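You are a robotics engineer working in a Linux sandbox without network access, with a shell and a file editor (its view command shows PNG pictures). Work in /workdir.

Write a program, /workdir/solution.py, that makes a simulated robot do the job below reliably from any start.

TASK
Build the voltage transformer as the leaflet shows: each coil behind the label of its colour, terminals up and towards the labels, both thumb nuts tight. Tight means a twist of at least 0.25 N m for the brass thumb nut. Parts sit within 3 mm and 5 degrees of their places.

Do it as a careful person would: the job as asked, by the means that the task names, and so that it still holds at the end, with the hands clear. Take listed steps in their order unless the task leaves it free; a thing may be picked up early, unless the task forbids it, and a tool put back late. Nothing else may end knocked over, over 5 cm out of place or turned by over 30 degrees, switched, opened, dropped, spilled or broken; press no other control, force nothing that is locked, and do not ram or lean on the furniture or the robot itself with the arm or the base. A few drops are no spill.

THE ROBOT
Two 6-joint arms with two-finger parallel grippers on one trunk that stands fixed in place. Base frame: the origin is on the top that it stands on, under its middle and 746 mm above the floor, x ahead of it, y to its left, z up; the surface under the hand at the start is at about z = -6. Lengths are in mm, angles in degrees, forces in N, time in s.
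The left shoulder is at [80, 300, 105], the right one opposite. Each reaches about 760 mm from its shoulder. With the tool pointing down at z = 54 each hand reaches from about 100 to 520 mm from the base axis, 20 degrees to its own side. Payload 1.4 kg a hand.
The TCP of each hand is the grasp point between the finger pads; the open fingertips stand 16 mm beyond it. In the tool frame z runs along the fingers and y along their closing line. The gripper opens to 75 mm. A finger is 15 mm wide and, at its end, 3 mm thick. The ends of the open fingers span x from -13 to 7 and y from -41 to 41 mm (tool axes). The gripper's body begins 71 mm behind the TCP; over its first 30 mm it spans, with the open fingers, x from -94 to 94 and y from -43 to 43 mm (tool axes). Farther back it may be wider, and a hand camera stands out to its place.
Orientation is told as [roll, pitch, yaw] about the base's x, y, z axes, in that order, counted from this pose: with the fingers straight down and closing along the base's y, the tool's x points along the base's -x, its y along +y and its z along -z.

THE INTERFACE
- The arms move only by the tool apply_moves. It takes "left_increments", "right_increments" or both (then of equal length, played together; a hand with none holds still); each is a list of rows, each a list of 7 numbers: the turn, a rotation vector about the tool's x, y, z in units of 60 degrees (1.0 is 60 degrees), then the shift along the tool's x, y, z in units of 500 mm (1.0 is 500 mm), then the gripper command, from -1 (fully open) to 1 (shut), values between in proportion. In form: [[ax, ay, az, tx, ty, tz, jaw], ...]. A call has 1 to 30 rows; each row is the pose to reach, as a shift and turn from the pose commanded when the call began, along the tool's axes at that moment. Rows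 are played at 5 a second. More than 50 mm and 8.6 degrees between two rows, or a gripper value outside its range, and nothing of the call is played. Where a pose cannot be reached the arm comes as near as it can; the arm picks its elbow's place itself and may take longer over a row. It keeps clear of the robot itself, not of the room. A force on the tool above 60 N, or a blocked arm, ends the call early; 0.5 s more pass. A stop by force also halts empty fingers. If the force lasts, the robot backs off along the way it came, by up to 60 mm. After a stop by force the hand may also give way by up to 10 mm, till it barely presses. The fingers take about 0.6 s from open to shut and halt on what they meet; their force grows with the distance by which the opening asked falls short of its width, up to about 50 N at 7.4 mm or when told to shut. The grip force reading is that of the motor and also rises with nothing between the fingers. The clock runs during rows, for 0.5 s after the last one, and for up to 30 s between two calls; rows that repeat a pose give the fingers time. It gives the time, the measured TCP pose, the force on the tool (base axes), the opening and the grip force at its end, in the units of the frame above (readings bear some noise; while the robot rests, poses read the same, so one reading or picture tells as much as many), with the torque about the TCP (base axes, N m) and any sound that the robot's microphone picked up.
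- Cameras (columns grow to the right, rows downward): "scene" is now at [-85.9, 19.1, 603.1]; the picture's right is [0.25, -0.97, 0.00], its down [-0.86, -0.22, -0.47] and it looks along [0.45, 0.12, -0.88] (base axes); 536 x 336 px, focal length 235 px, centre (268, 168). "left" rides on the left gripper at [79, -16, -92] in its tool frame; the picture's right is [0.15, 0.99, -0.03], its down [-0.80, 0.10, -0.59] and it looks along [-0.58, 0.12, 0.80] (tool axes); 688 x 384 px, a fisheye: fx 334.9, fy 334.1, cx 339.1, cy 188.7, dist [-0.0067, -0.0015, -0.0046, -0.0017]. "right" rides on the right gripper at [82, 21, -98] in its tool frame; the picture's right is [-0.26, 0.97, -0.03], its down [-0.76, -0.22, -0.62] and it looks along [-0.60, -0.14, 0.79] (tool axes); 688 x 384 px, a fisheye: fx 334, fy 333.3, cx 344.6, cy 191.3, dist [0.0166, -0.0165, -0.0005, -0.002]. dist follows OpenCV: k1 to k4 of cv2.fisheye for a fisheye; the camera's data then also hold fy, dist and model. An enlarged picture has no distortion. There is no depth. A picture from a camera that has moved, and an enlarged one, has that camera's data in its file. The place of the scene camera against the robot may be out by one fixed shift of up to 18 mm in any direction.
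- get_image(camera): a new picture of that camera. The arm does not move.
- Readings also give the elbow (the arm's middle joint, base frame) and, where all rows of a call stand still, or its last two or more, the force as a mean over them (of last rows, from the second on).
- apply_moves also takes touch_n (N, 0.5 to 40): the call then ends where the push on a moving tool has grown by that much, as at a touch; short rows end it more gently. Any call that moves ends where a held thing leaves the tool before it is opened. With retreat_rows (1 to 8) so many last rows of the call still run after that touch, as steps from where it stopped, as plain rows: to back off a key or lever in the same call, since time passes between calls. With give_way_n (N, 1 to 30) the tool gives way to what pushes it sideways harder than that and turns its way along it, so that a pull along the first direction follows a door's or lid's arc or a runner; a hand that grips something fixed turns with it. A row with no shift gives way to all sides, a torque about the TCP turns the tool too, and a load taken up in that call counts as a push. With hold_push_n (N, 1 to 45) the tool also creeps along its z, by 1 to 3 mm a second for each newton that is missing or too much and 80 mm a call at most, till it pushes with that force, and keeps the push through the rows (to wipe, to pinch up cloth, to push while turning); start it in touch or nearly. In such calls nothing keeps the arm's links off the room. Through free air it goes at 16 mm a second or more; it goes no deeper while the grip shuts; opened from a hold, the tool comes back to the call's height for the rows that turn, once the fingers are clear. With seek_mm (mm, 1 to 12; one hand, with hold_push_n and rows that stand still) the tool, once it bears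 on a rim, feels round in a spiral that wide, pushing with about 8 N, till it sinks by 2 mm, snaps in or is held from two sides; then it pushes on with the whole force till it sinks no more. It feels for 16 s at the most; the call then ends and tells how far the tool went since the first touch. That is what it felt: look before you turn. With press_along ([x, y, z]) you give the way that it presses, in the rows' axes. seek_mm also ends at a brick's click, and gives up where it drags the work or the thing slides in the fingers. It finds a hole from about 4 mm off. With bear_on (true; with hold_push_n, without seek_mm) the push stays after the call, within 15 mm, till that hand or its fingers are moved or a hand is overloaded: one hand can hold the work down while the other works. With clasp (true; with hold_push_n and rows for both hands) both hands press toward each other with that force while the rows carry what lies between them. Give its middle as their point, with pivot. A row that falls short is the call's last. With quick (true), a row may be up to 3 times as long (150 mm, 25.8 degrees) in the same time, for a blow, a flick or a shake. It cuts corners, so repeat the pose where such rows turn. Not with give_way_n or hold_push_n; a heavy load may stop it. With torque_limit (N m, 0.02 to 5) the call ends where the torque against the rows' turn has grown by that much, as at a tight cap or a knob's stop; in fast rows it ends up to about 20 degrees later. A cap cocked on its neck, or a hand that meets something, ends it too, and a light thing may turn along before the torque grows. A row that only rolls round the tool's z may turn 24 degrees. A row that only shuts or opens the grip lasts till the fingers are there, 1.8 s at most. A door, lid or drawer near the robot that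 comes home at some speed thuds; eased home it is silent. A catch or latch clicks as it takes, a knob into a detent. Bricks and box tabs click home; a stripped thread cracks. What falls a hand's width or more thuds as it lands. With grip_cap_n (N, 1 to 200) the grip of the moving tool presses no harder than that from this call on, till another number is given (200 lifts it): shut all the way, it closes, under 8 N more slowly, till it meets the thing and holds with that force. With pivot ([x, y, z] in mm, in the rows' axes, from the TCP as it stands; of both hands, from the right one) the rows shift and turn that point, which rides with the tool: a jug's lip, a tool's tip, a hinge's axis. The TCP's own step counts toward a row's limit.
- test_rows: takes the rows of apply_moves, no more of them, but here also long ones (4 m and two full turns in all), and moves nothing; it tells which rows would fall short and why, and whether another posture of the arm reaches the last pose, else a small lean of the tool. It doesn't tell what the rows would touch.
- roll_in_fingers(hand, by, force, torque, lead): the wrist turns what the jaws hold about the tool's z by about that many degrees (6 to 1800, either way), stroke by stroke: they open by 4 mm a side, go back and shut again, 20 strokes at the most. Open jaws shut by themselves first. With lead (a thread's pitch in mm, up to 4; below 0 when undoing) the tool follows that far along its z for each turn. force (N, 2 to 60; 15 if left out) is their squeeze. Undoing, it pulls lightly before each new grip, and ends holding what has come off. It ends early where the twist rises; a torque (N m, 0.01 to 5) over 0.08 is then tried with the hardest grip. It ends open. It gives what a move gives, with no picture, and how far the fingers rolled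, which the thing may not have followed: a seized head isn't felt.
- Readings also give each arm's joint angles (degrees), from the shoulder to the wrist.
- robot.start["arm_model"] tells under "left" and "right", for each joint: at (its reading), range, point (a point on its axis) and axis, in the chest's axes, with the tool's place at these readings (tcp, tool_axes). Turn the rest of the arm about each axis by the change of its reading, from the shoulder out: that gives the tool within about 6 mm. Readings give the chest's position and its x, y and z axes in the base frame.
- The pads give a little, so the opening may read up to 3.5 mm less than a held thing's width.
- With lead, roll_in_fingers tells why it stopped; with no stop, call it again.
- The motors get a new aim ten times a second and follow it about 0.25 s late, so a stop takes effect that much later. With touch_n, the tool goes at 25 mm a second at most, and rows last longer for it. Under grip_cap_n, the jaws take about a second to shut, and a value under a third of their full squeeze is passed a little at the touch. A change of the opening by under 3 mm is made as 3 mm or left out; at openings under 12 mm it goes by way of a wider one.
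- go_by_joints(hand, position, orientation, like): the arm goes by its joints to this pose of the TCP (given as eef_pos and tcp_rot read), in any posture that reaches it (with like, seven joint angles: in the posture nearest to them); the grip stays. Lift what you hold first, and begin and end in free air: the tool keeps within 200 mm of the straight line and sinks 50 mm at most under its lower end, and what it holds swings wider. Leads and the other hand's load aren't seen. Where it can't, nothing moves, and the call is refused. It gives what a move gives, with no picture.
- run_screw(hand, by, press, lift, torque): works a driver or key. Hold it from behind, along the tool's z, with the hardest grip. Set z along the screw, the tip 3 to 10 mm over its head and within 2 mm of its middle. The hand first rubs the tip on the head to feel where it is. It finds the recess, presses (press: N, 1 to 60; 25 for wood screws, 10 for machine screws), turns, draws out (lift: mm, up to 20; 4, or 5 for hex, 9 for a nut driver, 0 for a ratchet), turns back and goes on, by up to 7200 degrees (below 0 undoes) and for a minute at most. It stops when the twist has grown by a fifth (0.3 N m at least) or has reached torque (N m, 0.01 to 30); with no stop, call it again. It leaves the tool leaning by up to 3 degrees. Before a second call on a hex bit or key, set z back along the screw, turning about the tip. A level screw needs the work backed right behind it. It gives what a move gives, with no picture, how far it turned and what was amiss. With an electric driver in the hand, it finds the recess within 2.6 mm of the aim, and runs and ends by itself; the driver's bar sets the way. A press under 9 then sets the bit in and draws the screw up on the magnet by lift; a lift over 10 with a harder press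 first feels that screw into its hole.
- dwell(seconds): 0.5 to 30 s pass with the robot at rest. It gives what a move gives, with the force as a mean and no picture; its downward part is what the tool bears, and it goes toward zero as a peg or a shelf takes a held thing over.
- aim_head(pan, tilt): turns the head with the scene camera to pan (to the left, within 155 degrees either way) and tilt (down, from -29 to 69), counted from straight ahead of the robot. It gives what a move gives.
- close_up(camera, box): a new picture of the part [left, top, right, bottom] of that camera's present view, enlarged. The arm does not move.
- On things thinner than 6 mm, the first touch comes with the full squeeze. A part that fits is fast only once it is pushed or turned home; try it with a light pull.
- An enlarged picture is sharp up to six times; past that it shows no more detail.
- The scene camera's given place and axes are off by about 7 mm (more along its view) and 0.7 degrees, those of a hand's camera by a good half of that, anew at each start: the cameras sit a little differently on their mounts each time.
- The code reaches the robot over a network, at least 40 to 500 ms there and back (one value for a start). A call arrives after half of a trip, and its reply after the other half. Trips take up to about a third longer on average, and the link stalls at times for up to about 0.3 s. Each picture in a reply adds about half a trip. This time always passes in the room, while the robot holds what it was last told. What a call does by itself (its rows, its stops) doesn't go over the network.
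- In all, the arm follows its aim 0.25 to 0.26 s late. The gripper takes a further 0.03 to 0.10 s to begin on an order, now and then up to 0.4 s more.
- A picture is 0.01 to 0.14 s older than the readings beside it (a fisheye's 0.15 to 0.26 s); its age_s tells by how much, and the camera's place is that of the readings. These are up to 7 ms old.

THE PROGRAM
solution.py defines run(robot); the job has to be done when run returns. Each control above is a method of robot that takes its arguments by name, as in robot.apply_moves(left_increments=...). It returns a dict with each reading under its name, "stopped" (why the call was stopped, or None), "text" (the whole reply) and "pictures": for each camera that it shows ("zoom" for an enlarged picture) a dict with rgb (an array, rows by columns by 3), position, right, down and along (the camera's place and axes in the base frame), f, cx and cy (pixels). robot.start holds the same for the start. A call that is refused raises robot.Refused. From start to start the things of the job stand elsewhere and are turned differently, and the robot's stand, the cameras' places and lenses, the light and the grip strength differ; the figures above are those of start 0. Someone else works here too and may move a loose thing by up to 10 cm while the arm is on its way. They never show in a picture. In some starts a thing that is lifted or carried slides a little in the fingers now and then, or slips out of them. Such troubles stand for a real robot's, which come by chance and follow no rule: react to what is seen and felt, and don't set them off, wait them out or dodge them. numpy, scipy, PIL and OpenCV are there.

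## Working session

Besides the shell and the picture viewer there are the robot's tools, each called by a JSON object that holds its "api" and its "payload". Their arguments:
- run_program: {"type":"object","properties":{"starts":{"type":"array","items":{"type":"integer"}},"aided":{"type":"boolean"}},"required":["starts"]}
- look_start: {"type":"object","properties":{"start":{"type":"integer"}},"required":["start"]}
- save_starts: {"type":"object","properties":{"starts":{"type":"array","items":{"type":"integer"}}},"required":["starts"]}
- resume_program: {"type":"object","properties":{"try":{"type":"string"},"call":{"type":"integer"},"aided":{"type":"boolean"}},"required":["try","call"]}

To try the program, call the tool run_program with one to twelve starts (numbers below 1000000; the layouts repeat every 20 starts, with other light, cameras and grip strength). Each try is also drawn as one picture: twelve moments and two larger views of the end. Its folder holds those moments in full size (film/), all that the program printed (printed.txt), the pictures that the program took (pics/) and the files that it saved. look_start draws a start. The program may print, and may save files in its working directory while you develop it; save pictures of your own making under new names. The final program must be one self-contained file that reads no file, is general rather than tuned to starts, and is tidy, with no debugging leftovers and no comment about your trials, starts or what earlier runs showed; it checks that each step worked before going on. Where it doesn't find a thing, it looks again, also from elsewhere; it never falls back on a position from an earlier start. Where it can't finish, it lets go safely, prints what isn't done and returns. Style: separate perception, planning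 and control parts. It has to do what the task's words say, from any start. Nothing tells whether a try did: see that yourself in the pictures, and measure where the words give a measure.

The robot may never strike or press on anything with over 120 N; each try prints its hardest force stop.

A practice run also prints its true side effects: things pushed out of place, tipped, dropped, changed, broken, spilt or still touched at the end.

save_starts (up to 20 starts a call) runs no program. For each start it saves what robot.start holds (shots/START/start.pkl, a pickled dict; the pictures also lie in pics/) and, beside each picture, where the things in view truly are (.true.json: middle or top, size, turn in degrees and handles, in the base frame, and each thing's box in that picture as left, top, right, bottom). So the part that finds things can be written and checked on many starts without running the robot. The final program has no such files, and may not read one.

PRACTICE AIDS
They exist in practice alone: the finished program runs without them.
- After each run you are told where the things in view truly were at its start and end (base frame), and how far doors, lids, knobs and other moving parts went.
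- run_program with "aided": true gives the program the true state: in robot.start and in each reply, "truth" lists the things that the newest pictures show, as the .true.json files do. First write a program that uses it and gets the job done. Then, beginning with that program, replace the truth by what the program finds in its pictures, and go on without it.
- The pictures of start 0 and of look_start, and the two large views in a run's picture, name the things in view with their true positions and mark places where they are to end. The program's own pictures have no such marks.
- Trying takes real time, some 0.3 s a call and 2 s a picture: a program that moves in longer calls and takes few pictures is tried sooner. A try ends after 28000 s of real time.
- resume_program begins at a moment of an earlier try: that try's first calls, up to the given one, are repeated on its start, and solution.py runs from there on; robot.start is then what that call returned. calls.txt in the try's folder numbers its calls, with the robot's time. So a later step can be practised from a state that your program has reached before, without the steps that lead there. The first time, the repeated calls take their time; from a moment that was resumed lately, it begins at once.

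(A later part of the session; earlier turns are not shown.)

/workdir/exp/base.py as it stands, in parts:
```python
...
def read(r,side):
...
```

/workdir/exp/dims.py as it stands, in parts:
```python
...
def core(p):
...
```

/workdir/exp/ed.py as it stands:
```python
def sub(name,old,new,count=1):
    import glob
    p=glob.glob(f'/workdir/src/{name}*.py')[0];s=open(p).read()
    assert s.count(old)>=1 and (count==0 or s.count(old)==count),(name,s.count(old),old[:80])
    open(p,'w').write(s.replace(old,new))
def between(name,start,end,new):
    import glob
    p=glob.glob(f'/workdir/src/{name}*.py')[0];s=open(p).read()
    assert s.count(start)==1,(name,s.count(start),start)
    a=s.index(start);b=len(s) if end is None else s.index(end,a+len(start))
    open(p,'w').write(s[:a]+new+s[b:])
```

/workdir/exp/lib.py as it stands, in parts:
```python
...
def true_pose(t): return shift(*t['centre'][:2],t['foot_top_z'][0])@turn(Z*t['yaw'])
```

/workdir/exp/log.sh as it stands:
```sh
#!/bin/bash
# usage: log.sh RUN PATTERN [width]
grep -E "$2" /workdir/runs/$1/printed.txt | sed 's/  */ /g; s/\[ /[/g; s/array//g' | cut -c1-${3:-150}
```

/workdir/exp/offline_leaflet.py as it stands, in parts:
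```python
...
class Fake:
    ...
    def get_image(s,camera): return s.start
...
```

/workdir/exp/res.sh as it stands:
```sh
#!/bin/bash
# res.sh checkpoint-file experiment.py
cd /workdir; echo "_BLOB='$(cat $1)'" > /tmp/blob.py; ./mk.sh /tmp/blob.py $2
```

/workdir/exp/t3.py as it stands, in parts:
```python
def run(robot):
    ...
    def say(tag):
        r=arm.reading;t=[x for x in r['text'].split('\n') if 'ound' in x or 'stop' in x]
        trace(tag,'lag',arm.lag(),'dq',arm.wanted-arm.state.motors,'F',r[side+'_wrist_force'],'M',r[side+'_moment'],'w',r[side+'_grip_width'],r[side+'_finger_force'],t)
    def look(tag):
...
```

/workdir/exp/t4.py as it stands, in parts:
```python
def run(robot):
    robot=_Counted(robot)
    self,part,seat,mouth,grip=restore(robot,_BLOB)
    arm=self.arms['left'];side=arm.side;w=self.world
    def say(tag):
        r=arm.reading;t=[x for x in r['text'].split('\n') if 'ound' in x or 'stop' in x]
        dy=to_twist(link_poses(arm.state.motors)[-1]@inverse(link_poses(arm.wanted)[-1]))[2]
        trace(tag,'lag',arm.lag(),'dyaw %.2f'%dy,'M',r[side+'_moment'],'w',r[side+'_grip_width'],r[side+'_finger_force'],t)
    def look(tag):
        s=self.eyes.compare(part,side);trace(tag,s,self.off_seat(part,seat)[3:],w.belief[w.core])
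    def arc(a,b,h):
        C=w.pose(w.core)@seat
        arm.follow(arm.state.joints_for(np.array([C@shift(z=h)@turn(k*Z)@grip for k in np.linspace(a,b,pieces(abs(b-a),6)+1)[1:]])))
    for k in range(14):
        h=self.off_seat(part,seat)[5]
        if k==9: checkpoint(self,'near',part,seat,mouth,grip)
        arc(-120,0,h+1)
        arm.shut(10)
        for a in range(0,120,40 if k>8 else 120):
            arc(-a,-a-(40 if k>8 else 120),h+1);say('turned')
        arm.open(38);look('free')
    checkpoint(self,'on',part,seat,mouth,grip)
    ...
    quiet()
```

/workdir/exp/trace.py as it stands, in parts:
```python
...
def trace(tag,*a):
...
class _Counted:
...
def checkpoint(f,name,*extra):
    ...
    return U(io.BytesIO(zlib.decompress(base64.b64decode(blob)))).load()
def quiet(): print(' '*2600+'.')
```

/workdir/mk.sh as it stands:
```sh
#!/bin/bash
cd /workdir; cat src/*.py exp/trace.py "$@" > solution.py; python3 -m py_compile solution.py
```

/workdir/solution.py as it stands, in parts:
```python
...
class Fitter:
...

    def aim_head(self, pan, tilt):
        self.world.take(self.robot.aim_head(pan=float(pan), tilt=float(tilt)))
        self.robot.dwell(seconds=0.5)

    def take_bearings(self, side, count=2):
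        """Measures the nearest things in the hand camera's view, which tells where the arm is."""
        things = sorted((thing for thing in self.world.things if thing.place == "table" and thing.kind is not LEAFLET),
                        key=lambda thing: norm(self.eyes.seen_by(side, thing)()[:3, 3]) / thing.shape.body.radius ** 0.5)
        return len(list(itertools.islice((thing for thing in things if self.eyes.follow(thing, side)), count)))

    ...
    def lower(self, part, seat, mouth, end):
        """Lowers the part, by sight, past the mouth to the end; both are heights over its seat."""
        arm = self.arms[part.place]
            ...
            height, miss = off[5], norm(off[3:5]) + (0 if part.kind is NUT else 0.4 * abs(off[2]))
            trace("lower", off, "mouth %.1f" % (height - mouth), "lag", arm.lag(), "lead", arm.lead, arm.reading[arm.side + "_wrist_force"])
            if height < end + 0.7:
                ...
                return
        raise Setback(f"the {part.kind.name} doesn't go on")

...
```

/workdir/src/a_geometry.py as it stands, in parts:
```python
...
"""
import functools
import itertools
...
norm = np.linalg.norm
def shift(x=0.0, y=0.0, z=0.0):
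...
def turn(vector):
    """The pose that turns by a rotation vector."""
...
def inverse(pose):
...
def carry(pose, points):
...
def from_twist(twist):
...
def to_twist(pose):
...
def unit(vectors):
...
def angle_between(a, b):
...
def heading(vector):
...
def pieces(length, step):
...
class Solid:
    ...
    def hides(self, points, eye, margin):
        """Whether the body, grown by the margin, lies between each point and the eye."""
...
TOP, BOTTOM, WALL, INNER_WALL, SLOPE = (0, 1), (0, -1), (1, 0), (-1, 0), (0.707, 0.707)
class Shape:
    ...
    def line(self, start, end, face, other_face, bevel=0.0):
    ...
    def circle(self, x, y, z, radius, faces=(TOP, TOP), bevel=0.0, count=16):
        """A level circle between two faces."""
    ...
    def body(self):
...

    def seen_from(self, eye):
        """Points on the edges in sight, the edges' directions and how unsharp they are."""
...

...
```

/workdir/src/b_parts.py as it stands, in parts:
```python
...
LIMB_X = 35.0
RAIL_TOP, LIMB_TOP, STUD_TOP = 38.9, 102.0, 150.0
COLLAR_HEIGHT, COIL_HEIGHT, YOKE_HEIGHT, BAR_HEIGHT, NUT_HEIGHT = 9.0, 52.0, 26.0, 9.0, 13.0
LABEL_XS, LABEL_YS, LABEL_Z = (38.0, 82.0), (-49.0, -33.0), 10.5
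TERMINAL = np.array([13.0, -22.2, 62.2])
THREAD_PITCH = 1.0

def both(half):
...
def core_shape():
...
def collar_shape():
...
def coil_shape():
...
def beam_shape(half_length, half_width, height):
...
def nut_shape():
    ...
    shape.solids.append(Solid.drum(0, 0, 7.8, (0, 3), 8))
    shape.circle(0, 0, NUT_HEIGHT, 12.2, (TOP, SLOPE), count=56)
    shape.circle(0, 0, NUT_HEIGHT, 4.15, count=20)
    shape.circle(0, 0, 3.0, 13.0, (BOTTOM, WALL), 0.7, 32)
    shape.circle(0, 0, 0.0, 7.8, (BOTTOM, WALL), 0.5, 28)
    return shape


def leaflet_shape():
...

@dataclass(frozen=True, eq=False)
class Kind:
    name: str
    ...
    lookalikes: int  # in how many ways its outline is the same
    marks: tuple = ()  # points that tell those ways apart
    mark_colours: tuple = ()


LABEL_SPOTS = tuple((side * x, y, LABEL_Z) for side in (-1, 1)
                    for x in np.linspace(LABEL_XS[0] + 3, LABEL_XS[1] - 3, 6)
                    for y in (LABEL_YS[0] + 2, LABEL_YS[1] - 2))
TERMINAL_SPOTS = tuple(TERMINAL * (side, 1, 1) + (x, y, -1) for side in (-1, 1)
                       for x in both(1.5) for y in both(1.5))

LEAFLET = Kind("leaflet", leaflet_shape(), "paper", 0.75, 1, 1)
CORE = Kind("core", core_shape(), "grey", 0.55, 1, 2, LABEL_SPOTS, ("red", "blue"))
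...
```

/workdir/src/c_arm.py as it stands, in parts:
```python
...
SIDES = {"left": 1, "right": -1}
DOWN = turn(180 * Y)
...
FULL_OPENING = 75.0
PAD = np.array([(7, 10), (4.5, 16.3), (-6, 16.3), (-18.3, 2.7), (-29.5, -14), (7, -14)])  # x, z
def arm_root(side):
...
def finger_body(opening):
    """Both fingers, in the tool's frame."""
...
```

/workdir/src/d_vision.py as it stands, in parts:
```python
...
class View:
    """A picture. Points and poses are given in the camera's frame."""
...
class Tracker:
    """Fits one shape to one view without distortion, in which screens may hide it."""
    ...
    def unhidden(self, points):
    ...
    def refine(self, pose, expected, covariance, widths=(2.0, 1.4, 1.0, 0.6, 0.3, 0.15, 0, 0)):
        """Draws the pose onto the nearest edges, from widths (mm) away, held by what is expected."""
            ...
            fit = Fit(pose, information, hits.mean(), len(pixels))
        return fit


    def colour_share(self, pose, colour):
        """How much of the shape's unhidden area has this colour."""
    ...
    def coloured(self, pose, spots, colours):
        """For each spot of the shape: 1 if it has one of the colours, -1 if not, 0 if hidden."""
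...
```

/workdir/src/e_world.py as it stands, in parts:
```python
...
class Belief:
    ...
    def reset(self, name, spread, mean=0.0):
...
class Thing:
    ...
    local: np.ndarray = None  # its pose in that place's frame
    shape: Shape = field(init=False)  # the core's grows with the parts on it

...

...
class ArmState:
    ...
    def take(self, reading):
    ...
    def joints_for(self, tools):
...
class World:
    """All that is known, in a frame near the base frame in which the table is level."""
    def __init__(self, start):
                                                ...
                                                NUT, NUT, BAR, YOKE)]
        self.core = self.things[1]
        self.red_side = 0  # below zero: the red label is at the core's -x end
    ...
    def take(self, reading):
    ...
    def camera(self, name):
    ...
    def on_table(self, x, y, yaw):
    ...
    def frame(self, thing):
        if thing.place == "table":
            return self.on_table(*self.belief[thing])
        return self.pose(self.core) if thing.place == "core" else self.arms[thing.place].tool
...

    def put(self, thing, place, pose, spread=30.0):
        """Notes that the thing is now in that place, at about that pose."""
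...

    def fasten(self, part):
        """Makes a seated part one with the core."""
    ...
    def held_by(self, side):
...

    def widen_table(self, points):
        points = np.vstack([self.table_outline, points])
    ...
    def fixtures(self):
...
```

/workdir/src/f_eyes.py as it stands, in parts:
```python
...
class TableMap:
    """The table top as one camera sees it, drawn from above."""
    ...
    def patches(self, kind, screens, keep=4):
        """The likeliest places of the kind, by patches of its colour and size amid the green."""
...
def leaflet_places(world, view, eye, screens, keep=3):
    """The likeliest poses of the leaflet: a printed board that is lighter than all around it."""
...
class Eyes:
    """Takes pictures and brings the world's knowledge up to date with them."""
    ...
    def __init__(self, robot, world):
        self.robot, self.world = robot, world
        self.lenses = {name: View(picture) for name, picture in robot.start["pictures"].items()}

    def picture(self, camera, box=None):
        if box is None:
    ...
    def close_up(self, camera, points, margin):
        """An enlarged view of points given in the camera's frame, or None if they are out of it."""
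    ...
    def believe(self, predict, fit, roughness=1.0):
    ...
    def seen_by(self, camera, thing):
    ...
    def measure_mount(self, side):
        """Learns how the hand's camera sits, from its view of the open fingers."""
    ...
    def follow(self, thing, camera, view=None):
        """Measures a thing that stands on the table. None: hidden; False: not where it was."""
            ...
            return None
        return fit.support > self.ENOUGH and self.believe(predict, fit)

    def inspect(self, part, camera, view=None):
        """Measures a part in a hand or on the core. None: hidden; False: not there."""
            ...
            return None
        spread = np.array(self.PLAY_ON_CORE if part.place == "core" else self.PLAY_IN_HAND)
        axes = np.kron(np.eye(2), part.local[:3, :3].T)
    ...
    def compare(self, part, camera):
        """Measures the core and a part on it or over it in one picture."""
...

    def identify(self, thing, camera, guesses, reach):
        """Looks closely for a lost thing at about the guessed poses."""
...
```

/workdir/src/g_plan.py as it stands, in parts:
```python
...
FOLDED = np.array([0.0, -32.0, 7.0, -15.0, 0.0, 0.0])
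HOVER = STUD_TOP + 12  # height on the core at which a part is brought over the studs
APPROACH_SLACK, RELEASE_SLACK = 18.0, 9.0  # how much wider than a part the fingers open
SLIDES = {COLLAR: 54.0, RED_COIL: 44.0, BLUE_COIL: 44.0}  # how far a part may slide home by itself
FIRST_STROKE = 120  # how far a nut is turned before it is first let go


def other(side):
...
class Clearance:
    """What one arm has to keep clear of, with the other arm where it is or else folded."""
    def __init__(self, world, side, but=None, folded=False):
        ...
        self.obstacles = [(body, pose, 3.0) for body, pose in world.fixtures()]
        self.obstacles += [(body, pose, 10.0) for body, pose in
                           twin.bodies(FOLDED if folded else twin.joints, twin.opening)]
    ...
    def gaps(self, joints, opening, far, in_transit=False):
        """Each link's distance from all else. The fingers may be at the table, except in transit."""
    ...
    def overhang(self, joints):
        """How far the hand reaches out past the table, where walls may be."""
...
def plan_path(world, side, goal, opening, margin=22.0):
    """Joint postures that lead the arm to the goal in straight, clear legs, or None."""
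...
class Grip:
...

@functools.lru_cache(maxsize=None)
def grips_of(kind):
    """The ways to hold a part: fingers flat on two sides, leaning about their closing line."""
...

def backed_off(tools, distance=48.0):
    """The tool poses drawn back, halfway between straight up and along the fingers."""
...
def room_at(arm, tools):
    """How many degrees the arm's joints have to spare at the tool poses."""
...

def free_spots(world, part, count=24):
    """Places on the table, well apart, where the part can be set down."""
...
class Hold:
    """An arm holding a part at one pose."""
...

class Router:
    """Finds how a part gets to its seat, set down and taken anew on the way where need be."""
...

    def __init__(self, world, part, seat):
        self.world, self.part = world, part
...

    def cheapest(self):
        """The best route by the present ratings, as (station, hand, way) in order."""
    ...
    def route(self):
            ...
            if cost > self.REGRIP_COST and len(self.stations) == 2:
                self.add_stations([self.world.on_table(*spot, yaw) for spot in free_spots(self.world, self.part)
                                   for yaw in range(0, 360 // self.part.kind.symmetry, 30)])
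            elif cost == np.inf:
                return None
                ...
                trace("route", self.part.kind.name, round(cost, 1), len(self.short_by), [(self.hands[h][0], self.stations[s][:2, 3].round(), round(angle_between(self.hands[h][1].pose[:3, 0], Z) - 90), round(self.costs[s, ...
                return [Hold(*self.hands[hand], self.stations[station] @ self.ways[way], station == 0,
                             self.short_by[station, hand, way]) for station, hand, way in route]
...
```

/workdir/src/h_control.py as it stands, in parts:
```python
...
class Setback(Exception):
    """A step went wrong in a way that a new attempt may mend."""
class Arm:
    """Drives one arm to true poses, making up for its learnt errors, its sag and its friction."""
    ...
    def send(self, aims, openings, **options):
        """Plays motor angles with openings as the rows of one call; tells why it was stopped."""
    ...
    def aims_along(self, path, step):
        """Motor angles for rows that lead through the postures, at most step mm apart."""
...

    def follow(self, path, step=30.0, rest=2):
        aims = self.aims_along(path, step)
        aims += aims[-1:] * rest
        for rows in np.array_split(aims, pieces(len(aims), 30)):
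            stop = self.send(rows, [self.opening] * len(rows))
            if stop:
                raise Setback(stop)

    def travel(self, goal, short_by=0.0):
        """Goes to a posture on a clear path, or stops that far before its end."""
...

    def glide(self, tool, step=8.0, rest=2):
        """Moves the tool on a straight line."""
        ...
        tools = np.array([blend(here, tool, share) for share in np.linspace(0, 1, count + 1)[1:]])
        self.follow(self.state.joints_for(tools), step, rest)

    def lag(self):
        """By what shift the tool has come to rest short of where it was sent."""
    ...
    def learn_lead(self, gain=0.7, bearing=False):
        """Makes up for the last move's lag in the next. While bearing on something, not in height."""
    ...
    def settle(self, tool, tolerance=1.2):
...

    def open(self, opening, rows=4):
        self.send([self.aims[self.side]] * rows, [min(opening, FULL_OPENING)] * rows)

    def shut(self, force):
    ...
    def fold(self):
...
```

```bash
cd /workdir && r=$(ls runs | tail -1); echo $r; ls runs/$r | grep cp_; exp/log.sh $r "hover|press|stop|turned|held|free|shut" 170; tail -2 runs/$r/printed.txt | grep -o "{'name': 'brass[^}]*}"
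```

```text
017_start1
cp_045_near.bin
cp_080_on.bin
168s turned lag [-0.78 0.26 0.47] dyaw 1.14 M [0.14, -0.03, 0.1] w 25.2 12.8 []
172s free (True, True) [-0.18 -0.28 3.37] [175.33 -163.77 85.09]
188s turned lag [-1.12 -0.49 0.81] dyaw 0.88 M [0.08, -0.04, 0.06] w 23.7 9.9 []
192s free (True, True) [-0.15 -0.25 3.07] [175.33 -163.77 85.09]
208s turned lag [-1.05 -0.34 0.03] dyaw 0.90 M [0.12, -0.04, 0.1] w 25.2 13.5 []
211s free (True, True) [-0.3 -0.28 2.72] [175.32 -163.77 85.09]
228s turned lag [-1.75 -1.18 1.08] dyaw 0.92 M [0.09, -0.05, 0.11] w 23.7 6.8 []
231s free (True, True) [-0.28 -0.35 2.42] [175.31 -163.77 85.09]
247s turned lag [-0.91 -0.08 0.09] dyaw 0.74 M [0.14, 0.01, 0.13] w 25.2 13.5 []
250s free (True, True) [-0.26 -0.33 2.1 ] [175.31 -163.77 85.09]
267s turned lag [-1.4 -0.68 0.48] dyaw 0.77 M [0.09, -0.07, 0.09] w 23.7 7.4 []
270s free (True, True) [-0.26 -0.33 1.81] [175.31 -163.78 85.09]
289s turned lag [-1.57 -0.43 1.91] dyaw 0.86 M [0.11, -0.03, 0.09] w 25.2 12.7 []
292s free (True, True) [-0.25 -0.32 1.48] [175.32 -163.78 85.09]
309s turned lag [-1.65 -0.63 0.88] dyaw 0.65 M [0.06, -0.06, 0.1] w 23.7 7.2 []
313s free (True, True) [-0.17 -0.31 1.21] [175.31 -163.77 85.09]
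331s turned lag [-1.4 -0.06 0.91] dyaw 0.83 M [0.12, -0.1, 0.1] w 25.2 12.5 []
334s free (True, True) [-0.23 -0.28 0.9 ] [175.31 -163.77 85.09]
348s turned lag [-0.75 -1.85 0.32] dyaw 0.84 M [0.06, 0.05, 0.07] w 23.7 6.7 []
353s turned lag [-0.75 -1.25 0.7 ] dyaw 1.06 M [0.02, 0.0, 0.13] w 23.7 7.0 []
358s turned lag [-1.37 -0.72 0.81] dyaw 0.77 M [0.12, -0.04, 0.09] w 23.7 7.6 []
362s free (True, True) [-0.24 -0.28 0.62] [175.31 -163.77 85.09]
375s turned lag [-1.04 -0.33 0.04] dyaw 1.12 M [0.03, 0.11, 0.1] w 25.2 13.1 []
379s turned lag [-0.65 0.24 0.32] dyaw 0.99 M [0.02, 0.03, 0.13] w 25.2 13.3 []
384s turned lag [-0.08 -0.03 0.54] dyaw 0.64 M [0.12, -0.02, 0.13] w 25.2 13.1 []
387s free (True, True) [-0.28 -0.31 0.3 ] [175.31 -163.76 85.09]
401s turned lag [-1.87 -0.25 0.32] dyaw 0.84 M [0.07, 0.0, 0.09] w 24.3 10.2 []
405s turned lag [-0.47 1.34 0.6 ] dyaw 0.77 M [-0.11, 0.0, 0.13] w 23.7 7.0 []
410s turned lag [0.61 0.87 0.72] dyaw 0.64 M [0.07, -0.02, 0.1] w 23.7 7.2 []
414s free (True, True) [-0.27 -0.19 0.05] [175.31 -163.76 85.09]
428s turned lag [-0.67 -0.75 0.94] dyaw 1.38 M [-0.01, 0.09, 0.13] w 25.2 11.8 []
432s turned lag [-0.68 -0.46 1.24] dyaw 1.23 M [-0.02, 0.07, 0.13] w 25.2 12.3 []
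436s turned lag [-0.3 -0.04 1.16] dyaw 0.97 M [0.08, -0.05, 0.19] w 25.2 12.2 []
439s free (True, True) [-0.36 -0.3 -0.22] [175.3 -163.75 85.09]
451s turned lag [-1.55 -0.11 0.18] dyaw 1.27 M [0.02, 0.02, 0.2] w 25.5 10.6 []
455s turned lag [-0.18 0.83 -0.23] dyaw 1.46 M [-0.02, 0.06, 0.2] w 25.2 11.0 []
460s turned lag [1. 1.05 -1.02] dyaw 0.76 M [0.04, -0.06, 0.14] w 24.9 9.7 []
462s free (True, True) [-0.33 -0.25 -0.23] [175.3 -163.75 85.09]
[{'name': 'transformer core', 'centre': [180.0, -166.0, 67.0], 'size': [190.0, 110.0, 150.0], 'yaw': 85.0, 'tilt': 0, 'foot_top_z': [-8.0, 142.0]}, {'name': 'pressboard c
{'name': 'brass thumb nut', 'centre': [183.0, -131.0, 135.0], 'size': [26.0, 26.0, 13.0], 'yaw': 165.0, 'tilt': 0, 'foot_top_z': [129.0, 142.0]}
{'name': 'brass thumb nut', 'centre': [290.0, -372.0, -2.0], 'size': [26.0, 26.0, 13.0], 'yaw': 41.0, 'tilt': 0, 'foot_top_z': [-8.0, 5.0]}
```

```bash
cd /workdir && python3 - <<'EOF'
s=open('exp/t4.py').read()
a=s.index('    for k in range(14)')
open('exp/t5.py','w').write(s[:a]+'''    h=0
    def truth():
        T=robot.get_image(camera='left')['truth'];print('truth',[(t['name'][-4:],t['yaw']) for t in T if t['name'][-3:] in('nut','ore','bar','oke')])
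    arc(-120,0,h+1);look('free')
    arm.shut(200);say('shut');truth()
    for a in range(0,60,3):
        arc(-a,-a-3,h+1);say('turned %d'%a)
        if a%6==3: truth()
    print(arm.reading['text'])
    arm.open(38);look('free');truth()
    quiet()
''')
EOF
exp/res.sh runs/017_start1/cp_080_on.bin exp/t5.py; tail -1 runs/017_start1/calls.txt
```

```text
277 495.7 s close_up
```

{"api": "resume_program", "payload": {"try": "017_start1", "call": 277, "aided": true}}

```text
start 1: the program ran to its end; ended at 530 s after 37 calls; force stops 0; side effects: none; picture: runs/018_start1/film.png
truly, at the start (base frame, mm): transformer core middle [180.0, -166.0, 67.0], turned 85.0 degrees; pressboard collar middle [283.0, 148.0, -4.0], turned -67.0 degrees; red coil middle [430.0, 58.0, 23.0], turned -110.0 degrees; pressboard collar middle [382.0, -49.0, -4.0], turned 175.0 degrees; blue coil middle [424.0, -181.0, 23.0], turned 110.0 degrees; iron yoke middle [91.0, -67.0, 5.0], turned 97.0 degrees; clamp bar middle [540.0, -415.0, -4.0], turned -34.0 degrees; brass thumb nut middle [413.0, 225.0, -2.0], turned -115.0 degrees; brass thumb nut middle [290.0, -372.0, -2.0], turned 41.0 degrees; transformer leaflet middle [590.0, -112.0, 124.0], turned -88.0 degrees
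truly, at the end (base frame, mm): transformer core middle [180.0, -166.0, 67.0], turned 85.0 degrees; pressboard collar middle [283.0, 148.0, -4.0], turned -67.0 degrees; red coil middle [430.0, 58.0, 23.0], turned -110.0 degrees; pressboard collar middle [382.0, -49.0, -4.0], turned 175.0 degrees; blue coil middle [424.0, -181.0, 23.0], turned 110.0 degrees; iron yoke middle [180.0, -166.0, 107.0], turned 85.0 degrees; clamp bar middle [180.0, -165.0, 124.0], turned 87.0 degrees; brass thumb nut middle [183.0, -131.0, 135.0], turned 133.0 degrees; brass thumb nut middle [290.0, -372.0, -2.0], turned 41.0 degrees; transformer leaflet middle [590.0, -112.0, 124.0], turned -88.0 degrees
                                                                                                                                                                                                                                                                                                                                                                                                                                                                                                                                                                                                                                                                                                                                                                                                                                                                                                                                                                                                                                                                                                                                                                                                                                                                                                                                                                                                                                                                                                                                                                                                                                                                                                                                                                        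                                                                                                                                                                                                                                                                                                                                                                                                                                                                                                                                                                                                                                                                                                                                                                                                                          .
```

```bash
cd /workdir && r=$(ls runs | tail -1); echo $r; exp/log.sh $r "hover|press|stop|turned|held|free|shut|truth|left_m" 170
```

```text
018_start1
304s free (True, True) [0.11 0.03 -0.22] [175.3 -163.75 85.09]
306s shut lag [-0.17 -0.65 -0.62] dyaw -0.54 M [0.05, -0.04, -0.01] w 24.6 52.2 []
truth [('core', 85.0), ('yoke', 85.0), (' bar', 87.0), (' nut', 165.0), (' nut', 41.0)]
310s turned 0 lag [-1.59 -0.47 -1.12] dyaw 1.40 M [-0.08, 0.04, 0.2] w 24.6 52.1 []
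312s turned 3 lag [-1.87 -0.43 -0.81] dyaw 1.43 M [0.0, 0.0, 0.2] w 24.6 52.4 []
truth [('core', 85.0), ('yoke', 85.0), (' bar', 87.0), (' nut', 165.0), (' nut', 41.0)]
315s turned 6 lag [-1.63 0.01 -0.68] dyaw 1.20 M [-0.04, 0.0, 0.1] w 24.3 52.2 []
317s turned 9 lag [-1.9 0.27 -0.86] dyaw 0.82 M [0.0, -0.03, 0.07] w 23.7 52.4 []
truth [('core', 85.0), ('yoke', 85.0), (' bar', 87.0), (' nut', 165.0), (' nut', 41.0)]
320s turned 12 lag [-1.94 0.52 -0.73] dyaw 0.78 M [-0.11, 0.03, -0.02] w 23.4 52.0 []
321s turned 15 lag [-1.77 0.56 -0.69] dyaw 1.17 M [0.11, 0.0, 0.24] w 23.1 52.0 []
truth [('core', 85.0), ('yoke', 85.0), (' bar', 87.0), (' nut', 165.0), (' nut', 41.0)]
324s turned 18 lag [-1.87 0.7 -0.56] dyaw 1.59 M [0.03, -0.07, 0.25] w 23.1 52.3 []
327s turned 21 lag [-1.55 0.94 -0.62] dyaw 1.92 M [-0.04, 0.07, 0.33] w 23.1 51.8 []
truth [('core', 85.0), ('yoke', 85.0), (' bar', 87.0), (' nut', 161.0), (' nut', 41.0)]
330s turned 24 lag [-2.01 0.97 -0.68] dyaw 2.05 M [-0.01, 0.02, 0.3] w 23.1 51.8 []
332s turned 27 lag [-1.75 1.08 -0.74] dyaw 1.88 M [0.03, -0.1, 0.41] w 23.1 52.2 []
truth [('core', 85.0), ('yoke', 85.0), (' bar', 87.0), (' nut', 155.0), (' nut', 41.0)]
335s turned 30 lag [-1.68 1.19 -0.7 ] dyaw 2.31 M [-0.09, -0.12, 0.45] w 23.1 52.2 []
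337s turned 33 lag [-1.4 1.29 -0.66] dyaw 2.71 M [0.04, 0.06, 0.46] w 23.1 52.2 []
truth [('core', 85.0), ('yoke', 85.0), (' bar', 87.0), (' nut', 150.0), (' nut', 41.0)]
341s turned 36 lag [-1.41 1.28 -0.71] dyaw 2.42 M [0.23, -0.05, 0.56] w 23.1 52.0 []
343s turned 39 lag [-1.52 1.25 -0.37] dyaw 2.58 M [0.16, -0.13, 0.59] w 23.1 52.6 []
truth [('core', 85.0), ('yoke', 85.0), (' bar', 87.0), (' nut', 145.0), (' nut', 41.0)]
346s turned 42 lag [-1.34 1.3 -0.43] dyaw 2.97 M [0.11, -0.09, 0.73] w 23.1 52.1 []
348s turned 45 lag [-1.1 1.33 -0.49] dyaw 3.23 M [0.11, -0.04, 0.72] w 23.1 52.0 []
truth [('core', 85.0), ('yoke', 85.0), (' bar', 87.0), (' nut', 140.0), (' nut', 41.0)]
352s turned 48 lag [-1.11 1.63 -0.34] dyaw 3.64 M [0.12, -0.04, 0.76] w 23.1 52.4 []
354s turned 51 lag [-1.26 1.81 -0.39] dyaw 3.43 M [0.18, -0.02, 0.77] w 23.4 51.8 []
truth [('core', 85.0), ('yoke', 85.0), (' bar', 87.0), (' nut', 135.0), (' nut', 41.0)]
357s turned 54 lag [-1.29 1.89 -0.43] dyaw 3.95 M [0.22, 0.04, 0.8] w 23.4 52.4 []
359s turned 57 lag [-0.96 1.17 -0.57] dyaw 3.42 M [0.08, -0.27, 0.84] w 24.0 51.7 []
truth [('core', 85.0), ('yoke', 85.0), (' bar', 87.0), (' nut', 133.0), (' nut', 41.0)]
left_mean force: [-4.6, 2.55, 0.18]
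left_moment: [0.08, -0.27, 0.84]
362s free (True, True) [-0.14 0.07 0.13] [175.29 -163.78 85.09]
truth [('core', 85.0), ('yoke', 85.0), (' bar', 87.0), (' nut', 133.0), (' nut', 41.0)]
```

```bash
cd /workdir && cp -r src /tmp/src_ctx2 && cat > /tmp/e.py <<'EOF'
exec(open('/workdir/exp/ed.py').read())
sub('a_','import functools','import contextlib\nimport functools')
sub('a_','''    def seen_from(self, eye):''','''    def bottom(self, pose):
        return (self.body.points @ pose[2, :3]).min() + pose[2, 3]

    def levelled(self, pose, height):
        """The nearest pose in which the shape lies flat at that height."""
        upright = np.abs(pose[2, :3]).argmax()
        axis = pose[:3, upright] * np.sign(pose[2, upright])
        middle = shift(*carry(pose, self.body.middle))
        pose = middle @ turn(angle_between(axis, Z) * unit(np.cross(axis, Z))) @ inverse(middle) @ pose
        return shift(z=height - self.bottom(pose)) @ pose

    def seen_from(self, eye):''')
sub('b_','THREAD_PITCH = 1.0','THREAD_PITCH, THREAD_LENGTH = 1.0, 6.0')
sub('b_','''    shape.circle(0, 0, NUT_HEIGHT, 12.2, (TOP, SLOPE), count=56)
    shape.circle(0, 0, NUT_HEIGHT, 4.15, count=20)
    shape.circle(0, 0, 3.0, 13.0, (BOTTOM, WALL), 0.7, 32)
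    shape.circle(0, 0, 0.0, 7.8, (BOTTOM, WALL), 0.5, 28)
''','''    shape.circle(0, 0, NUT_HEIGHT, 12.2, (TOP, SLOPE), count=52)
    shape.circle(0, 0, NUT_HEIGHT, 4.15, count=20)
    shape.circle(0, 0, 3.0, 13.0, (BOTTOM, WALL), 0.7, 44)
    shape.circle(0, 0, 0.0, 7.8, (BOTTOM, WALL), 0.5, 28)
    shape.circle(0, 0, 0.0, 4.15, (BOTTOM, BOTTOM), count=20)
''')
sub('b_','''    marks: tuple = ()''','''    tumbles: tuple = ()  # rotation vectors that turn it onto other faces on which it can lie
    marks: tuple = ()''')
sub('b_','''    mark_colours: tuple = ()
''','''    mark_colours: tuple = ()

    @functools.cached_property
    def rests(self):
        """The poses in which it can lie on the origin, the upright one first."""
        centred = shift(z=-self.shape.body.middle[2])
        return [np.eye(4)] + [self.shape.levelled(turn(vector) @ centred, 0) for vector in self.tumbles]
''')
sub('b_','# points that tell those ways apart','# points that tell lookalike ways apart')
between('b_','LEAFLET = Kind',None,'''ON_ANY_SIDE = (90 * X, -90 * X, 90 * Y, -90 * Y)

LEAFLET = Kind("leaflet", leaflet_shape(), "paper", 0.75, 1, 1)
CORE = Kind("core", core_shape(), "grey", 0.55, 1, 2, (), LABEL_SPOTS, ("red", "blue"))
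COLLAR = Kind("collar", collar_shape(), "buff", 0.7, 4, 4)
RED_COIL = Kind("red coil", coil_shape(), "red", 0.62, 1, 4, ON_ANY_SIDE, TERMINAL_SPOTS, ("brass",))
BLUE_COIL = Kind("blue coil", coil_shape(), "blue", 0.62, 1, 4, ON_ANY_SIDE, TERMINAL_SPOTS, ("brass", "buff"))
YOKE = Kind("yoke", beam_shape(49, 14, YOKE_HEIGHT), "grey", 0.78, 2, 2, (90 * X, 90 * Y))
BAR = Kind("clamp bar", beam_shape(56, 13, BAR_HEIGHT), "brown", 0.72, 2, 2)
NUT = Kind("thumb nut", nut_shape(), "brass", 0.55, 24, 24, (90 * X, 180 * X))

# The leaflet's steps: each part with the x and z of its seat, x counted towards the red label.
STEPS = [
    [(COLLAR, x, RAIL_TOP) for x in both(LIMB_X)],
    [(coil, x, RAIL_TOP + COLLAR_HEIGHT) for coil, x in zip((BLUE_COIL, RED_COIL), both(LIMB_X))],
    [(YOKE, 0.0, LIMB_TOP)],
    [(BAR, 0.0, LIMB_TOP + YOKE_HEIGHT)],
    [(NUT, x, LIMB_TOP + YOKE_HEIGHT + BAR_HEIGHT) for x in both(LIMB_X)],
]
''')
sub('d_','''        return fit


    def colour_share''','''        return fit

    def colour_share''')
# world
sub('e_','''    shape: Shape = field(init=False)''','''    last_seen: np.ndarray = None  # its pose when it was lost
    shape: Shape = field(init=False)''')
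sub('e_','''            return self.on_table(*self.belief[thing])''','''            return shift(z=self.table_height) @ from_twist(self.belief[thing])''')
between('e_','    def put(self, thing','    def fasten','''    def put(self, thing, place, pose):
        thing.place = place
        thing.local = inverse(self.frame(thing)) @ pose

    def lay(self, thing, pose, spread, flat=True):
        """Notes that the thing lies on the table at about that pose: flat, or propped on something."""
        loose = 0.0 if flat else spread
        self.belief.reset(thing, (loose, loose, spread, spread, spread, loose), (0, 0, 0, *pose[:2, 3], 0))
        self.put(thing, "table", thing.shape.levelled(pose, self.table_height) if flat else pose)

    def lose(self, thing):
        thing.last_seen, thing.place = self.pose(thing), None

''')
sub('e_','''        self.core = self.things[1]''','''        self.leaflet, self.core = self.things[:2]''')
sub('e_','''    def widen_table''','''    def lying(self):
        return [thing for thing in self.things if thing.place == "table"]

    def lost(self):
        return [thing for thing in self.things if not thing.place]

    def widen_table''')
# eyes
sub('f_','''        return fit.support > self.ENOUGH and self.believe(predict, fit)

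    def inspect(self, part, camera, view=None):''','''        if fit.support < self.ENOUGH or not self.believe(predict, fit):
            return False
        if thing.kind is CORE:
            red, blue = (tracker.coloured(fit.pose, LABEL_SPOTS, [colour]) for colour in ("red", "blue"))
            self.world.red_side += np.sign(np.array(LABEL_SPOTS)[:, 0]) @ (red - blue)
        return True

    def inspect(self, part, camera, view=None, play=1.0):''')
sub('f_','spread = np.array(self.PLAY_ON_CORE','spread = play * np.array(self.PLAY_ON_CORE')
between('f_','    def identify(self',None,'''    def right_way_round(self, tracker, kind, pose):
        """Of the poses with the same outline, the one that the marks bear out, or None."""
        ways = [pose @ turn(yaw * Z) for yaw in np.arange(0, 360, 360 / kind.lookalikes)]
        if kind.tumbles:
            ways += [way @ shift(z=COIL_HEIGHT) @ turn(180 * X) for way in ways]
        votes = np.array([tracker.coloured(way, kind.marks, kind.mark_colours).mean() for way in ways])
        return ways, votes

    def identify(self, thing, camera, guesses, reach, flat=True):
        """Looks closely for a thing at about the guessed poses."""
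        world, kind, eye = self.world, thing.kind, self.world.camera(camera)
        guesses = [inverse(eye) @ pose for pose in guesses]
        view = self.close_up(camera, np.vstack([carry(pose, thing.shape.body.points[::7]) for pose in guesses]), reach)
        if view is None:
            return False
        tracker = Tracker(view, thing.shape, self.screens(camera, thing))
        covariance = np.diag([1, 1, 10, 30, 30, 15] if flat else [10, 10, 10, 30, 30, 30]) ** 2.0
        widths = max(1.0, thing.shape.step / 3) * np.array([3, 3, 2, 2, 1.4, 1, 0.6, 0.3, 0.15, 0, 0])
        fits = []
        for pose in tracker.search(guesses, reach, 4 if flat else 14):
            pose[:3, 3] *= 1 + (world.table_height - thing.shape.bottom(eye @ pose)) / (eye[2, :3] @ pose[:3, 3])
            fits.append(tracker.refine(pose, pose, covariance, widths))
        fit = max(fits, key=lambda fit: (fit.support - 0.5) * fit.count, default=None)
        if fit is None:
            return False
        trace("identify", thing, camera, view, fit, tracker.screens, fit.pose)
        whole = len(thing.shape.seen_from(inverse(fit.pose)[:3, 3])[0])
        if (fit.support < kind.clarity or fit.support * fit.count < (0.2 if kind is LEAFLET else 0.4) * whole
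                or tracker.colour_share(fit.pose, kind.colour) < 0.25):
            return False
        if kind.marks:
            ways, votes = self.right_way_round(tracker, kind, fit.pose)
            votes[[(eye @ way)[2, 2] < -0.7 for way in ways]] = -1
            trace("votes", votes)
            if max(votes) < sorted(votes)[-2] + 0.5:
                return False
            pose = ways[np.argmax(votes)]
            fit = tracker.refine(pose, pose, covariance)
        pose = eye @ fit.pose
        if not flat:
            off = to_twist(inverse(pose) @ thing.shape.levelled(pose, world.table_height))
            flat = norm(off[:3]) < 4 and norm(off[3:]) < 2 + norm(fit.pose[:3, 3]) / 60
            trace("lies", kind.name, flat, off, pose[2, :3])
        world.lay(thing, pose, 30.0, flat)
        if not self.believe(self.seen_by(camera, thing), fit, 12 if kind is LEAFLET else 1):
            world.lose(thing)
        return thing.place is not None

    def identify_at(self, thing, camera, place, fallen):
        """Looks closely for a thing at a place on the table: upright, or lying anyhow if fallen."""
        kind, radius = thing.kind, thing.shape.body.radius
        poses = [turn(yaw * Z) for yaw in np.arange(0, 360 / kind.lookalikes, 360 / radius)]
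        if fallen:
            poses += [turn(yaw * Z) @ rest for rest in kind.rests[1:3] for yaw in np.arange(0, 360, 360 / radius)]
            poses += [turn(15 * axis) @ pose for pose in poses for axis in (X, Y, -X, -Y)]
        guesses = [self.world.on_table(*place, 0) @ shift(z=-thing.shape.bottom(pose)) @ pose for pose in poses]
        return self.identify(thing, camera, guesses, 10 + 0.4 * radius, not fallen)

    def search(self, camera, fallen=False):
        """Looks for all lost things in the camera's present view."""
        world = self.world
        whole = self.picture(camera)
        half = whole.size // 2
        views = [whole] if camera in SIDES else [self.picture(camera, [*(half * at), *(half * at + half)])
                                                 for at in itertools.product((0, 1), repeat=2)]
        table = TableMap(world, camera, views)
        for thing in world.lost():
            screens = self.screens(camera)
            if thing.kind is LEAFLET:
                self.identify(thing, camera, leaflet_places(world, whole, table.eye, screens), 25)
            elif thing.kind is not YOKE or world.core.place:
                for place in table.patches(thing.kind, screens):
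                    if self.identify_at(thing, camera, place, fallen and thing is not world.core):
                        break
''')
EOF
python3 /tmp/e.py
```

```text
(no output)
```

```bash
cd /workdir && cat > /tmp/e.py <<'EOF'
exec(open('/workdir/exp/ed.py').read())
between('f_','    def right_way_round','    def identify(self','''    def right_way_round(self, tracker, kind, pose, up):
        """Of the poses with the same outline, the one that the marks bear out, or None."""
        ways = [pose @ turn(yaw * Z) for yaw in np.arange(0, 360, 360 / kind.lookalikes)]
        if up @ pose[:3, 2] < 0.7:
            ways += [way @ shift(z=COIL_HEIGHT) @ turn(180 * X) for way in ways]
        votes = [tracker.coloured(way, kind.marks, kind.mark_colours).mean() for way in ways]
        trace("votes", votes)
        return ways[np.argmax(votes)] if max(votes) >= sorted(votes)[-2] + 0.5 else None

''')
between('f_','            ways, votes = self.right','            fit = tracker.refine(pose, pose, covariance)','''            pose = self.right_way_round(tracker, kind, fit.pose, eye[2, :3])
            if pose is None:
                return False
''')
sub('g_','FIRST_STROKE = 120  # how far a nut is turned before it is first let go\n','''STROKE_OPENING, STROKE_STEP = 39.0, 6.0
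DRAG_LENGTH = 60.0
''')
sub('g_','''        self.obstacles += [(body, pose, 10.0) for body''','''        self.obstacles += [(body, pose, 25.0 if folded else 10.0) for body''')
between('g_','@functools.lru_cache(maxsize=None)\ndef grips_of','def backed_off','''def grips_of(kind, rest=np.eye(4)):
    """The ways to hold a part that lies so: fingers flat on two sides, leaning about their closing line."""
    corners = kind.shape.body.points
    corners = carry(rest, corners[corners[:, 2] <= COIL_HEIGHT])
    low, high = corners.min(axis=0), corners.max(axis=0)
    foot = inverse(rest) @ shift(*(low + high)[:2] / 2)
    spots = np.mgrid[-30:8:0.5, -14:17:0.5].reshape(2, -1).T
    sides = ConvexHull(PAD).equations
    pad = np.insert(spots[(spots @ sides[:, :2].T + sides[:, 2] <= 0.2).all(axis=1)], 1, 0, axis=1)
    yaws = range(0, 360 // kind.symmetry if abs(rest[2, 2]) > 0.5 else 360, 90)
    grips = []
    for yaw, tilt, aside in itertools.product(yaws, range(-48, 67, 6), (-15, 0, 15) if kind is COLLAR else (0,)):
        width = (high - low)[0 if yaw % 180 else 1]
        lean = turn(-tilt * Y) @ DOWN
        points = carry(lean, pad)
        height = max(1.5, high[2] - 22) - points[:, 2].min()
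        middle = points[points[:, 2] + height < high[2], 0].mean()
        if 20 < width < FULL_OPENING - 12:
            grips.append(Grip(foot @ turn(yaw * Z) @ shift(aside - middle, 0, height) @ lean, width,
                              (tilt / 50) ** 2 + abs(aside) / 30))
    return grips


def lowest(points, poses):
    """For each pose, the height of the lowest of the points."""
    return (poses[..., 2, :3] @ points.T).min(axis=-1) + poses[..., 2, 3]


''')
between('g_','def free_spots','@dataclass\nclass Hold','''def free_radius(world, part, spots):
    """How far each spot on the table is from its edge and from all things but the part."""
    radius = -world.overhang(spots)
    for body, pose in world.fixtures() + [(thing.shape.body, world.pose(thing))
                                          for thing in world.lying() if thing is not part]:
        local = carry(inverse(pose), np.c_[spots, np.full(len(spots), world.table_height + 5)])
        radius = np.minimum(radius, norm(local - np.clip(local, body.low, body.high), axis=1))
    return radius


def spread_out(points, merit, spacing, count):
    """The best of the points, no two of them nearer than the spacing."""
    chosen, merit = [], np.array(merit, float)
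    while len(chosen) < count and merit.max(initial=-np.inf) > -np.inf:
        chosen.append(points[merit.argmax()])
        merit[norm(points - chosen[-1], axis=1) < spacing] = -np.inf
    return chosen


def free_spots(world, part, count):
    """Places on the table where the part can be set down."""
    spots = np.mgrid[80:560:20, -420:421:20].reshape(2, -1).T
    radius = np.minimum(free_radius(world, part, spots), 130)
    merit = np.where(radius > part.shape.body.radius + 20, radius - 0.1 * np.abs(spots[:, 1]), -np.inf)
    return spread_out(spots, merit, 65, count)


def vantages(world, point, count):
    """Postures in which a free hand's camera sees the point, from directions well apart."""
    cameras = shift(*point) @ np.array([
        turn(yaw * Z) @ turn(lean * Y) @ shift(z=distance) @ DOWN @ turn(roll * Z)
        for yaw, lean, distance, roll in itertools.product(range(0, 360, 30), (25, 45, 65), (220, 320, 450),
                                                           range(0, 360, 30))])
    options = [(norm(camera[:3, 3] - point) / 200 - min(room, 20) / 20, side, camera)
               for side, arm in world.arms.items() if not world.held_by(side)
               for camera, room in zip(cameras, room_at(arm, cameras @ inverse(arm.mount))) if room > 3]
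    clearances = {side: Clearance(world, side, folded=True) for side in SIDES}
    chosen, sights = [], []
    for _, side, camera in sorted(options, key=lambda option: option[0]):
        if len(chosen) < count and all(angle_between(camera[:3, 2], sight) > 45 for sight in sights):
            clearance = clearances[side]
            joints = clearance.arm.joints_for(camera @ inverse(clearance.arm.mount))
            if (clearance.gaps(joints, FULL_OPENING, 40, True)[1:].min() >= 30 and not clearance.overhang(joints)
                    and not any(solid.hides(carry(inverse(pose), [point]), carry(inverse(pose), camera[:3, 3]), 0)
                                for body, pose, _ in clearance.obstacles for solid in body.solids)):
                chosen.append((side, joints))
                sights.append(camera[:3, 2])
    return chosen


''')
between('g_','    def __init__(self, world, part, seat):','    def cheapest','''    def __init__(self, world, part, seat, failures):
        self.world, self.part, self.failures = world, part, failures
        self.clearances = {side: Clearance(world, side, part, folded=True) for side in SIDES}
        self.rests = part.kind.rests if part.tumbled else part.kind.rests[:1]
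        self.hands = [(side, grip) for rest in self.rests for grip in grips_of(part.kind, rest) for side in SIDES]
        if part.place in SIDES:
            self.hands.append((part.place, Grip(inverse(part.local), world.arms[part.place].opening + 2)))
        self.rise = HOVER - seat[2, 3]
        self.ways = np.array([turn(yaw * Z) for yaw in np.arange(0, 360, 360 / part.kind.symmetry)])
        self.stations, self.short_by = [], {}
        self.costs = np.zeros((0, len(self.hands), len(self.ways)))
        self.add_stations([world.pose(world.core) @ seat], is_seat=True)
        self.add_stations([world.pose(part)])
        if part.place in SIDES:
            self.costs[1] = np.inf

    def add_stations(self, poses, is_seat=False):
        """Rates each hand, grip and way round at these poses of the part by the joints' room."""
        costs = np.full((len(poses), *self.costs.shape[1:]), np.inf)
        for index, (side, grip) in enumerate(self.hands):
            tools = np.reshape(poses, (-1, 1, 4, 4)) @ (self.ways @ grip.pose)
            pads = np.vstack([np.insert(PAD, 1, y, axis=1) for y in both((grip.width + APPROACH_SLACK) / 2)])
            fair = (lowest(pads, tools) > self.world.table_height + 0.5) & (tools[..., 2, 2] < -0.3)
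            fair &= np.abs(tools[..., 2, 1]) < 0.5
            tools = tools[fair]
            clear = shift(z=self.rise) @ tools if is_seat else backed_off(tools)
            room = room_at(self.world.arms[side], np.array([tools, clear])).min(axis=0)
            cost = grip.cost / 2 + 4 * np.exp(-room.clip(0) / 5) + 6 * np.abs(tools[:, 2, 1])
            costs[:, index][fair] = np.where(room > 1.5, cost + likeness(self.failures, side, tools), np.inf)
        self.stations += poses
        self.costs = np.concatenate([self.costs, costs])

    def add_free_spots(self):
        self.add_stations([self.world.on_table(*spot, yaw) @ rest
                           for spot in free_spots(self.world, self.part, 12 if self.part.tumbled else 24)
                           for rest in self.rests
                           for yaw in range(0, 360 // self.part.kind.symmetry if abs(rest[2, 2]) > 0.5 else 360, 30)])

    def check(self, station, hand, way):
        """Adds what obstacles cost to one rating."""
        side, grip = self.hands[hand]
        clearance = self.clearances[side]
        tool = self.stations[station] @ self.ways[way] @ grip.pose
        if station:
            heights, slack = np.zeros(3), APPROACH_SLACK
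            tools = [backed_off(tool, distance) for distance in (2, 24, 48)]
        else:
            heights, slack = np.linspace(self.rise, 0, pieces(self.rise, 6) + 1), RELEASE_SLACK
            tools = [shift(z=max(height, 4)) @ tool for height in heights]
        gap, short_by, cost = 20.0, np.inf, clearance.overhang(clearance.arm.joints_for(tool)) / 40
        for pose, height in zip(tools, heights):
            here = clearance.gaps(clearance.arm.joints_for(pose), grip.width + slack, gap).min()
            if not station and here < 8 and short_by <= SLIDES.get(self.part.kind, 0):
                break
            gap, short_by = here, height
            if gap < 2:
                cost = np.inf
                break
        self.short_by[station, hand, way] = short_by
        self.costs[station, hand, way] += cost + short_by / 15 + 4 * math.exp(-max(gap, 0) / 5)

    def hold(self, station, hand, way):
        return Hold(*self.hands[hand], self.stations[station] @ self.ways[way], station == 0,
                    self.short_by[station, hand, way])

''')
between('g_','                self.add_stations([self.world.on_table(*spot, yaw) for spot','            elif cost == np.inf','                self.add_free_spots()\n')
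between('g_','                return [Hold(*self.hands',None,'''                return [self.hold(*stop) for stop in route]
            else:
                self.check(*min(unchecked))

    def resting_place(self):
        """A hold in which the held part can be set down, or None."""
        self.add_free_spots()
        while self.costs[1:, -1].min() < np.inf:
            station, way = np.unravel_index(self.costs[1:, -1].argmin(), self.costs[1:, -1].shape)
            stop = station + 1, len(self.hands) - 1, way
            if stop in self.short_by:
                return self.hold(*stop)
            self.check(*stop)
        return None


def longest_run(flags):
    """The indices of the longest unbroken row of true flags round a circle."""
    breaks = np.flatnonzero(~np.r_[False, flags, flags, False])
    best = np.diff(breaks).argmax()
    return np.arange(breaks[best], breaks[best + 1] - 1) % len(flags)


def plan_stroke(world, nut, seat, failures):
    """How to turn a nut on its stud: (side, grip at the stroke's middle, half its angle), or None."""
    ways = np.array([turn(yaw * Z) for yaw in np.arange(0, 360, STROKE_STEP)])
    rises = np.array([shift(z=height) for height in (0, THREAD_LENGTH, THREAD_LENGTH + 20)])
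    clearances = {side: Clearance(world, side, nut, folded=True) for side in SIDES}
    options = []
    for side, grip in itertools.product(SIDES, grips_of(NUT)):
        grips = shift(z=2) @ ways @ grip.pose
        tools = world.pose(world.core) @ seat @ grips
        fair = room_at(world.arms[side], rises[:, None] @ tools).min(axis=0) > 3
        cost = 40 * grip.cost + 20 * likeness(failures, side, tools).max()
        options.append((min(180, STROKE_STEP * len(longest_run(fair))) - cost, cost, side, grips, tools, fair))
    best, stroke = -np.inf, None
    for hope, cost, side, grips, tools, fair in sorted(options, key=lambda option: -option[0]):
        if hope > best:
            fair[fair] = [(clearances[side].gaps(joints, STROKE_OPENING, 8) > (6, 6, 6, 5, 2.5)).all()
                          and clearances[side].overhang(joints) < 40 for joints in world.arms[side].joints_for(tools[fair])]
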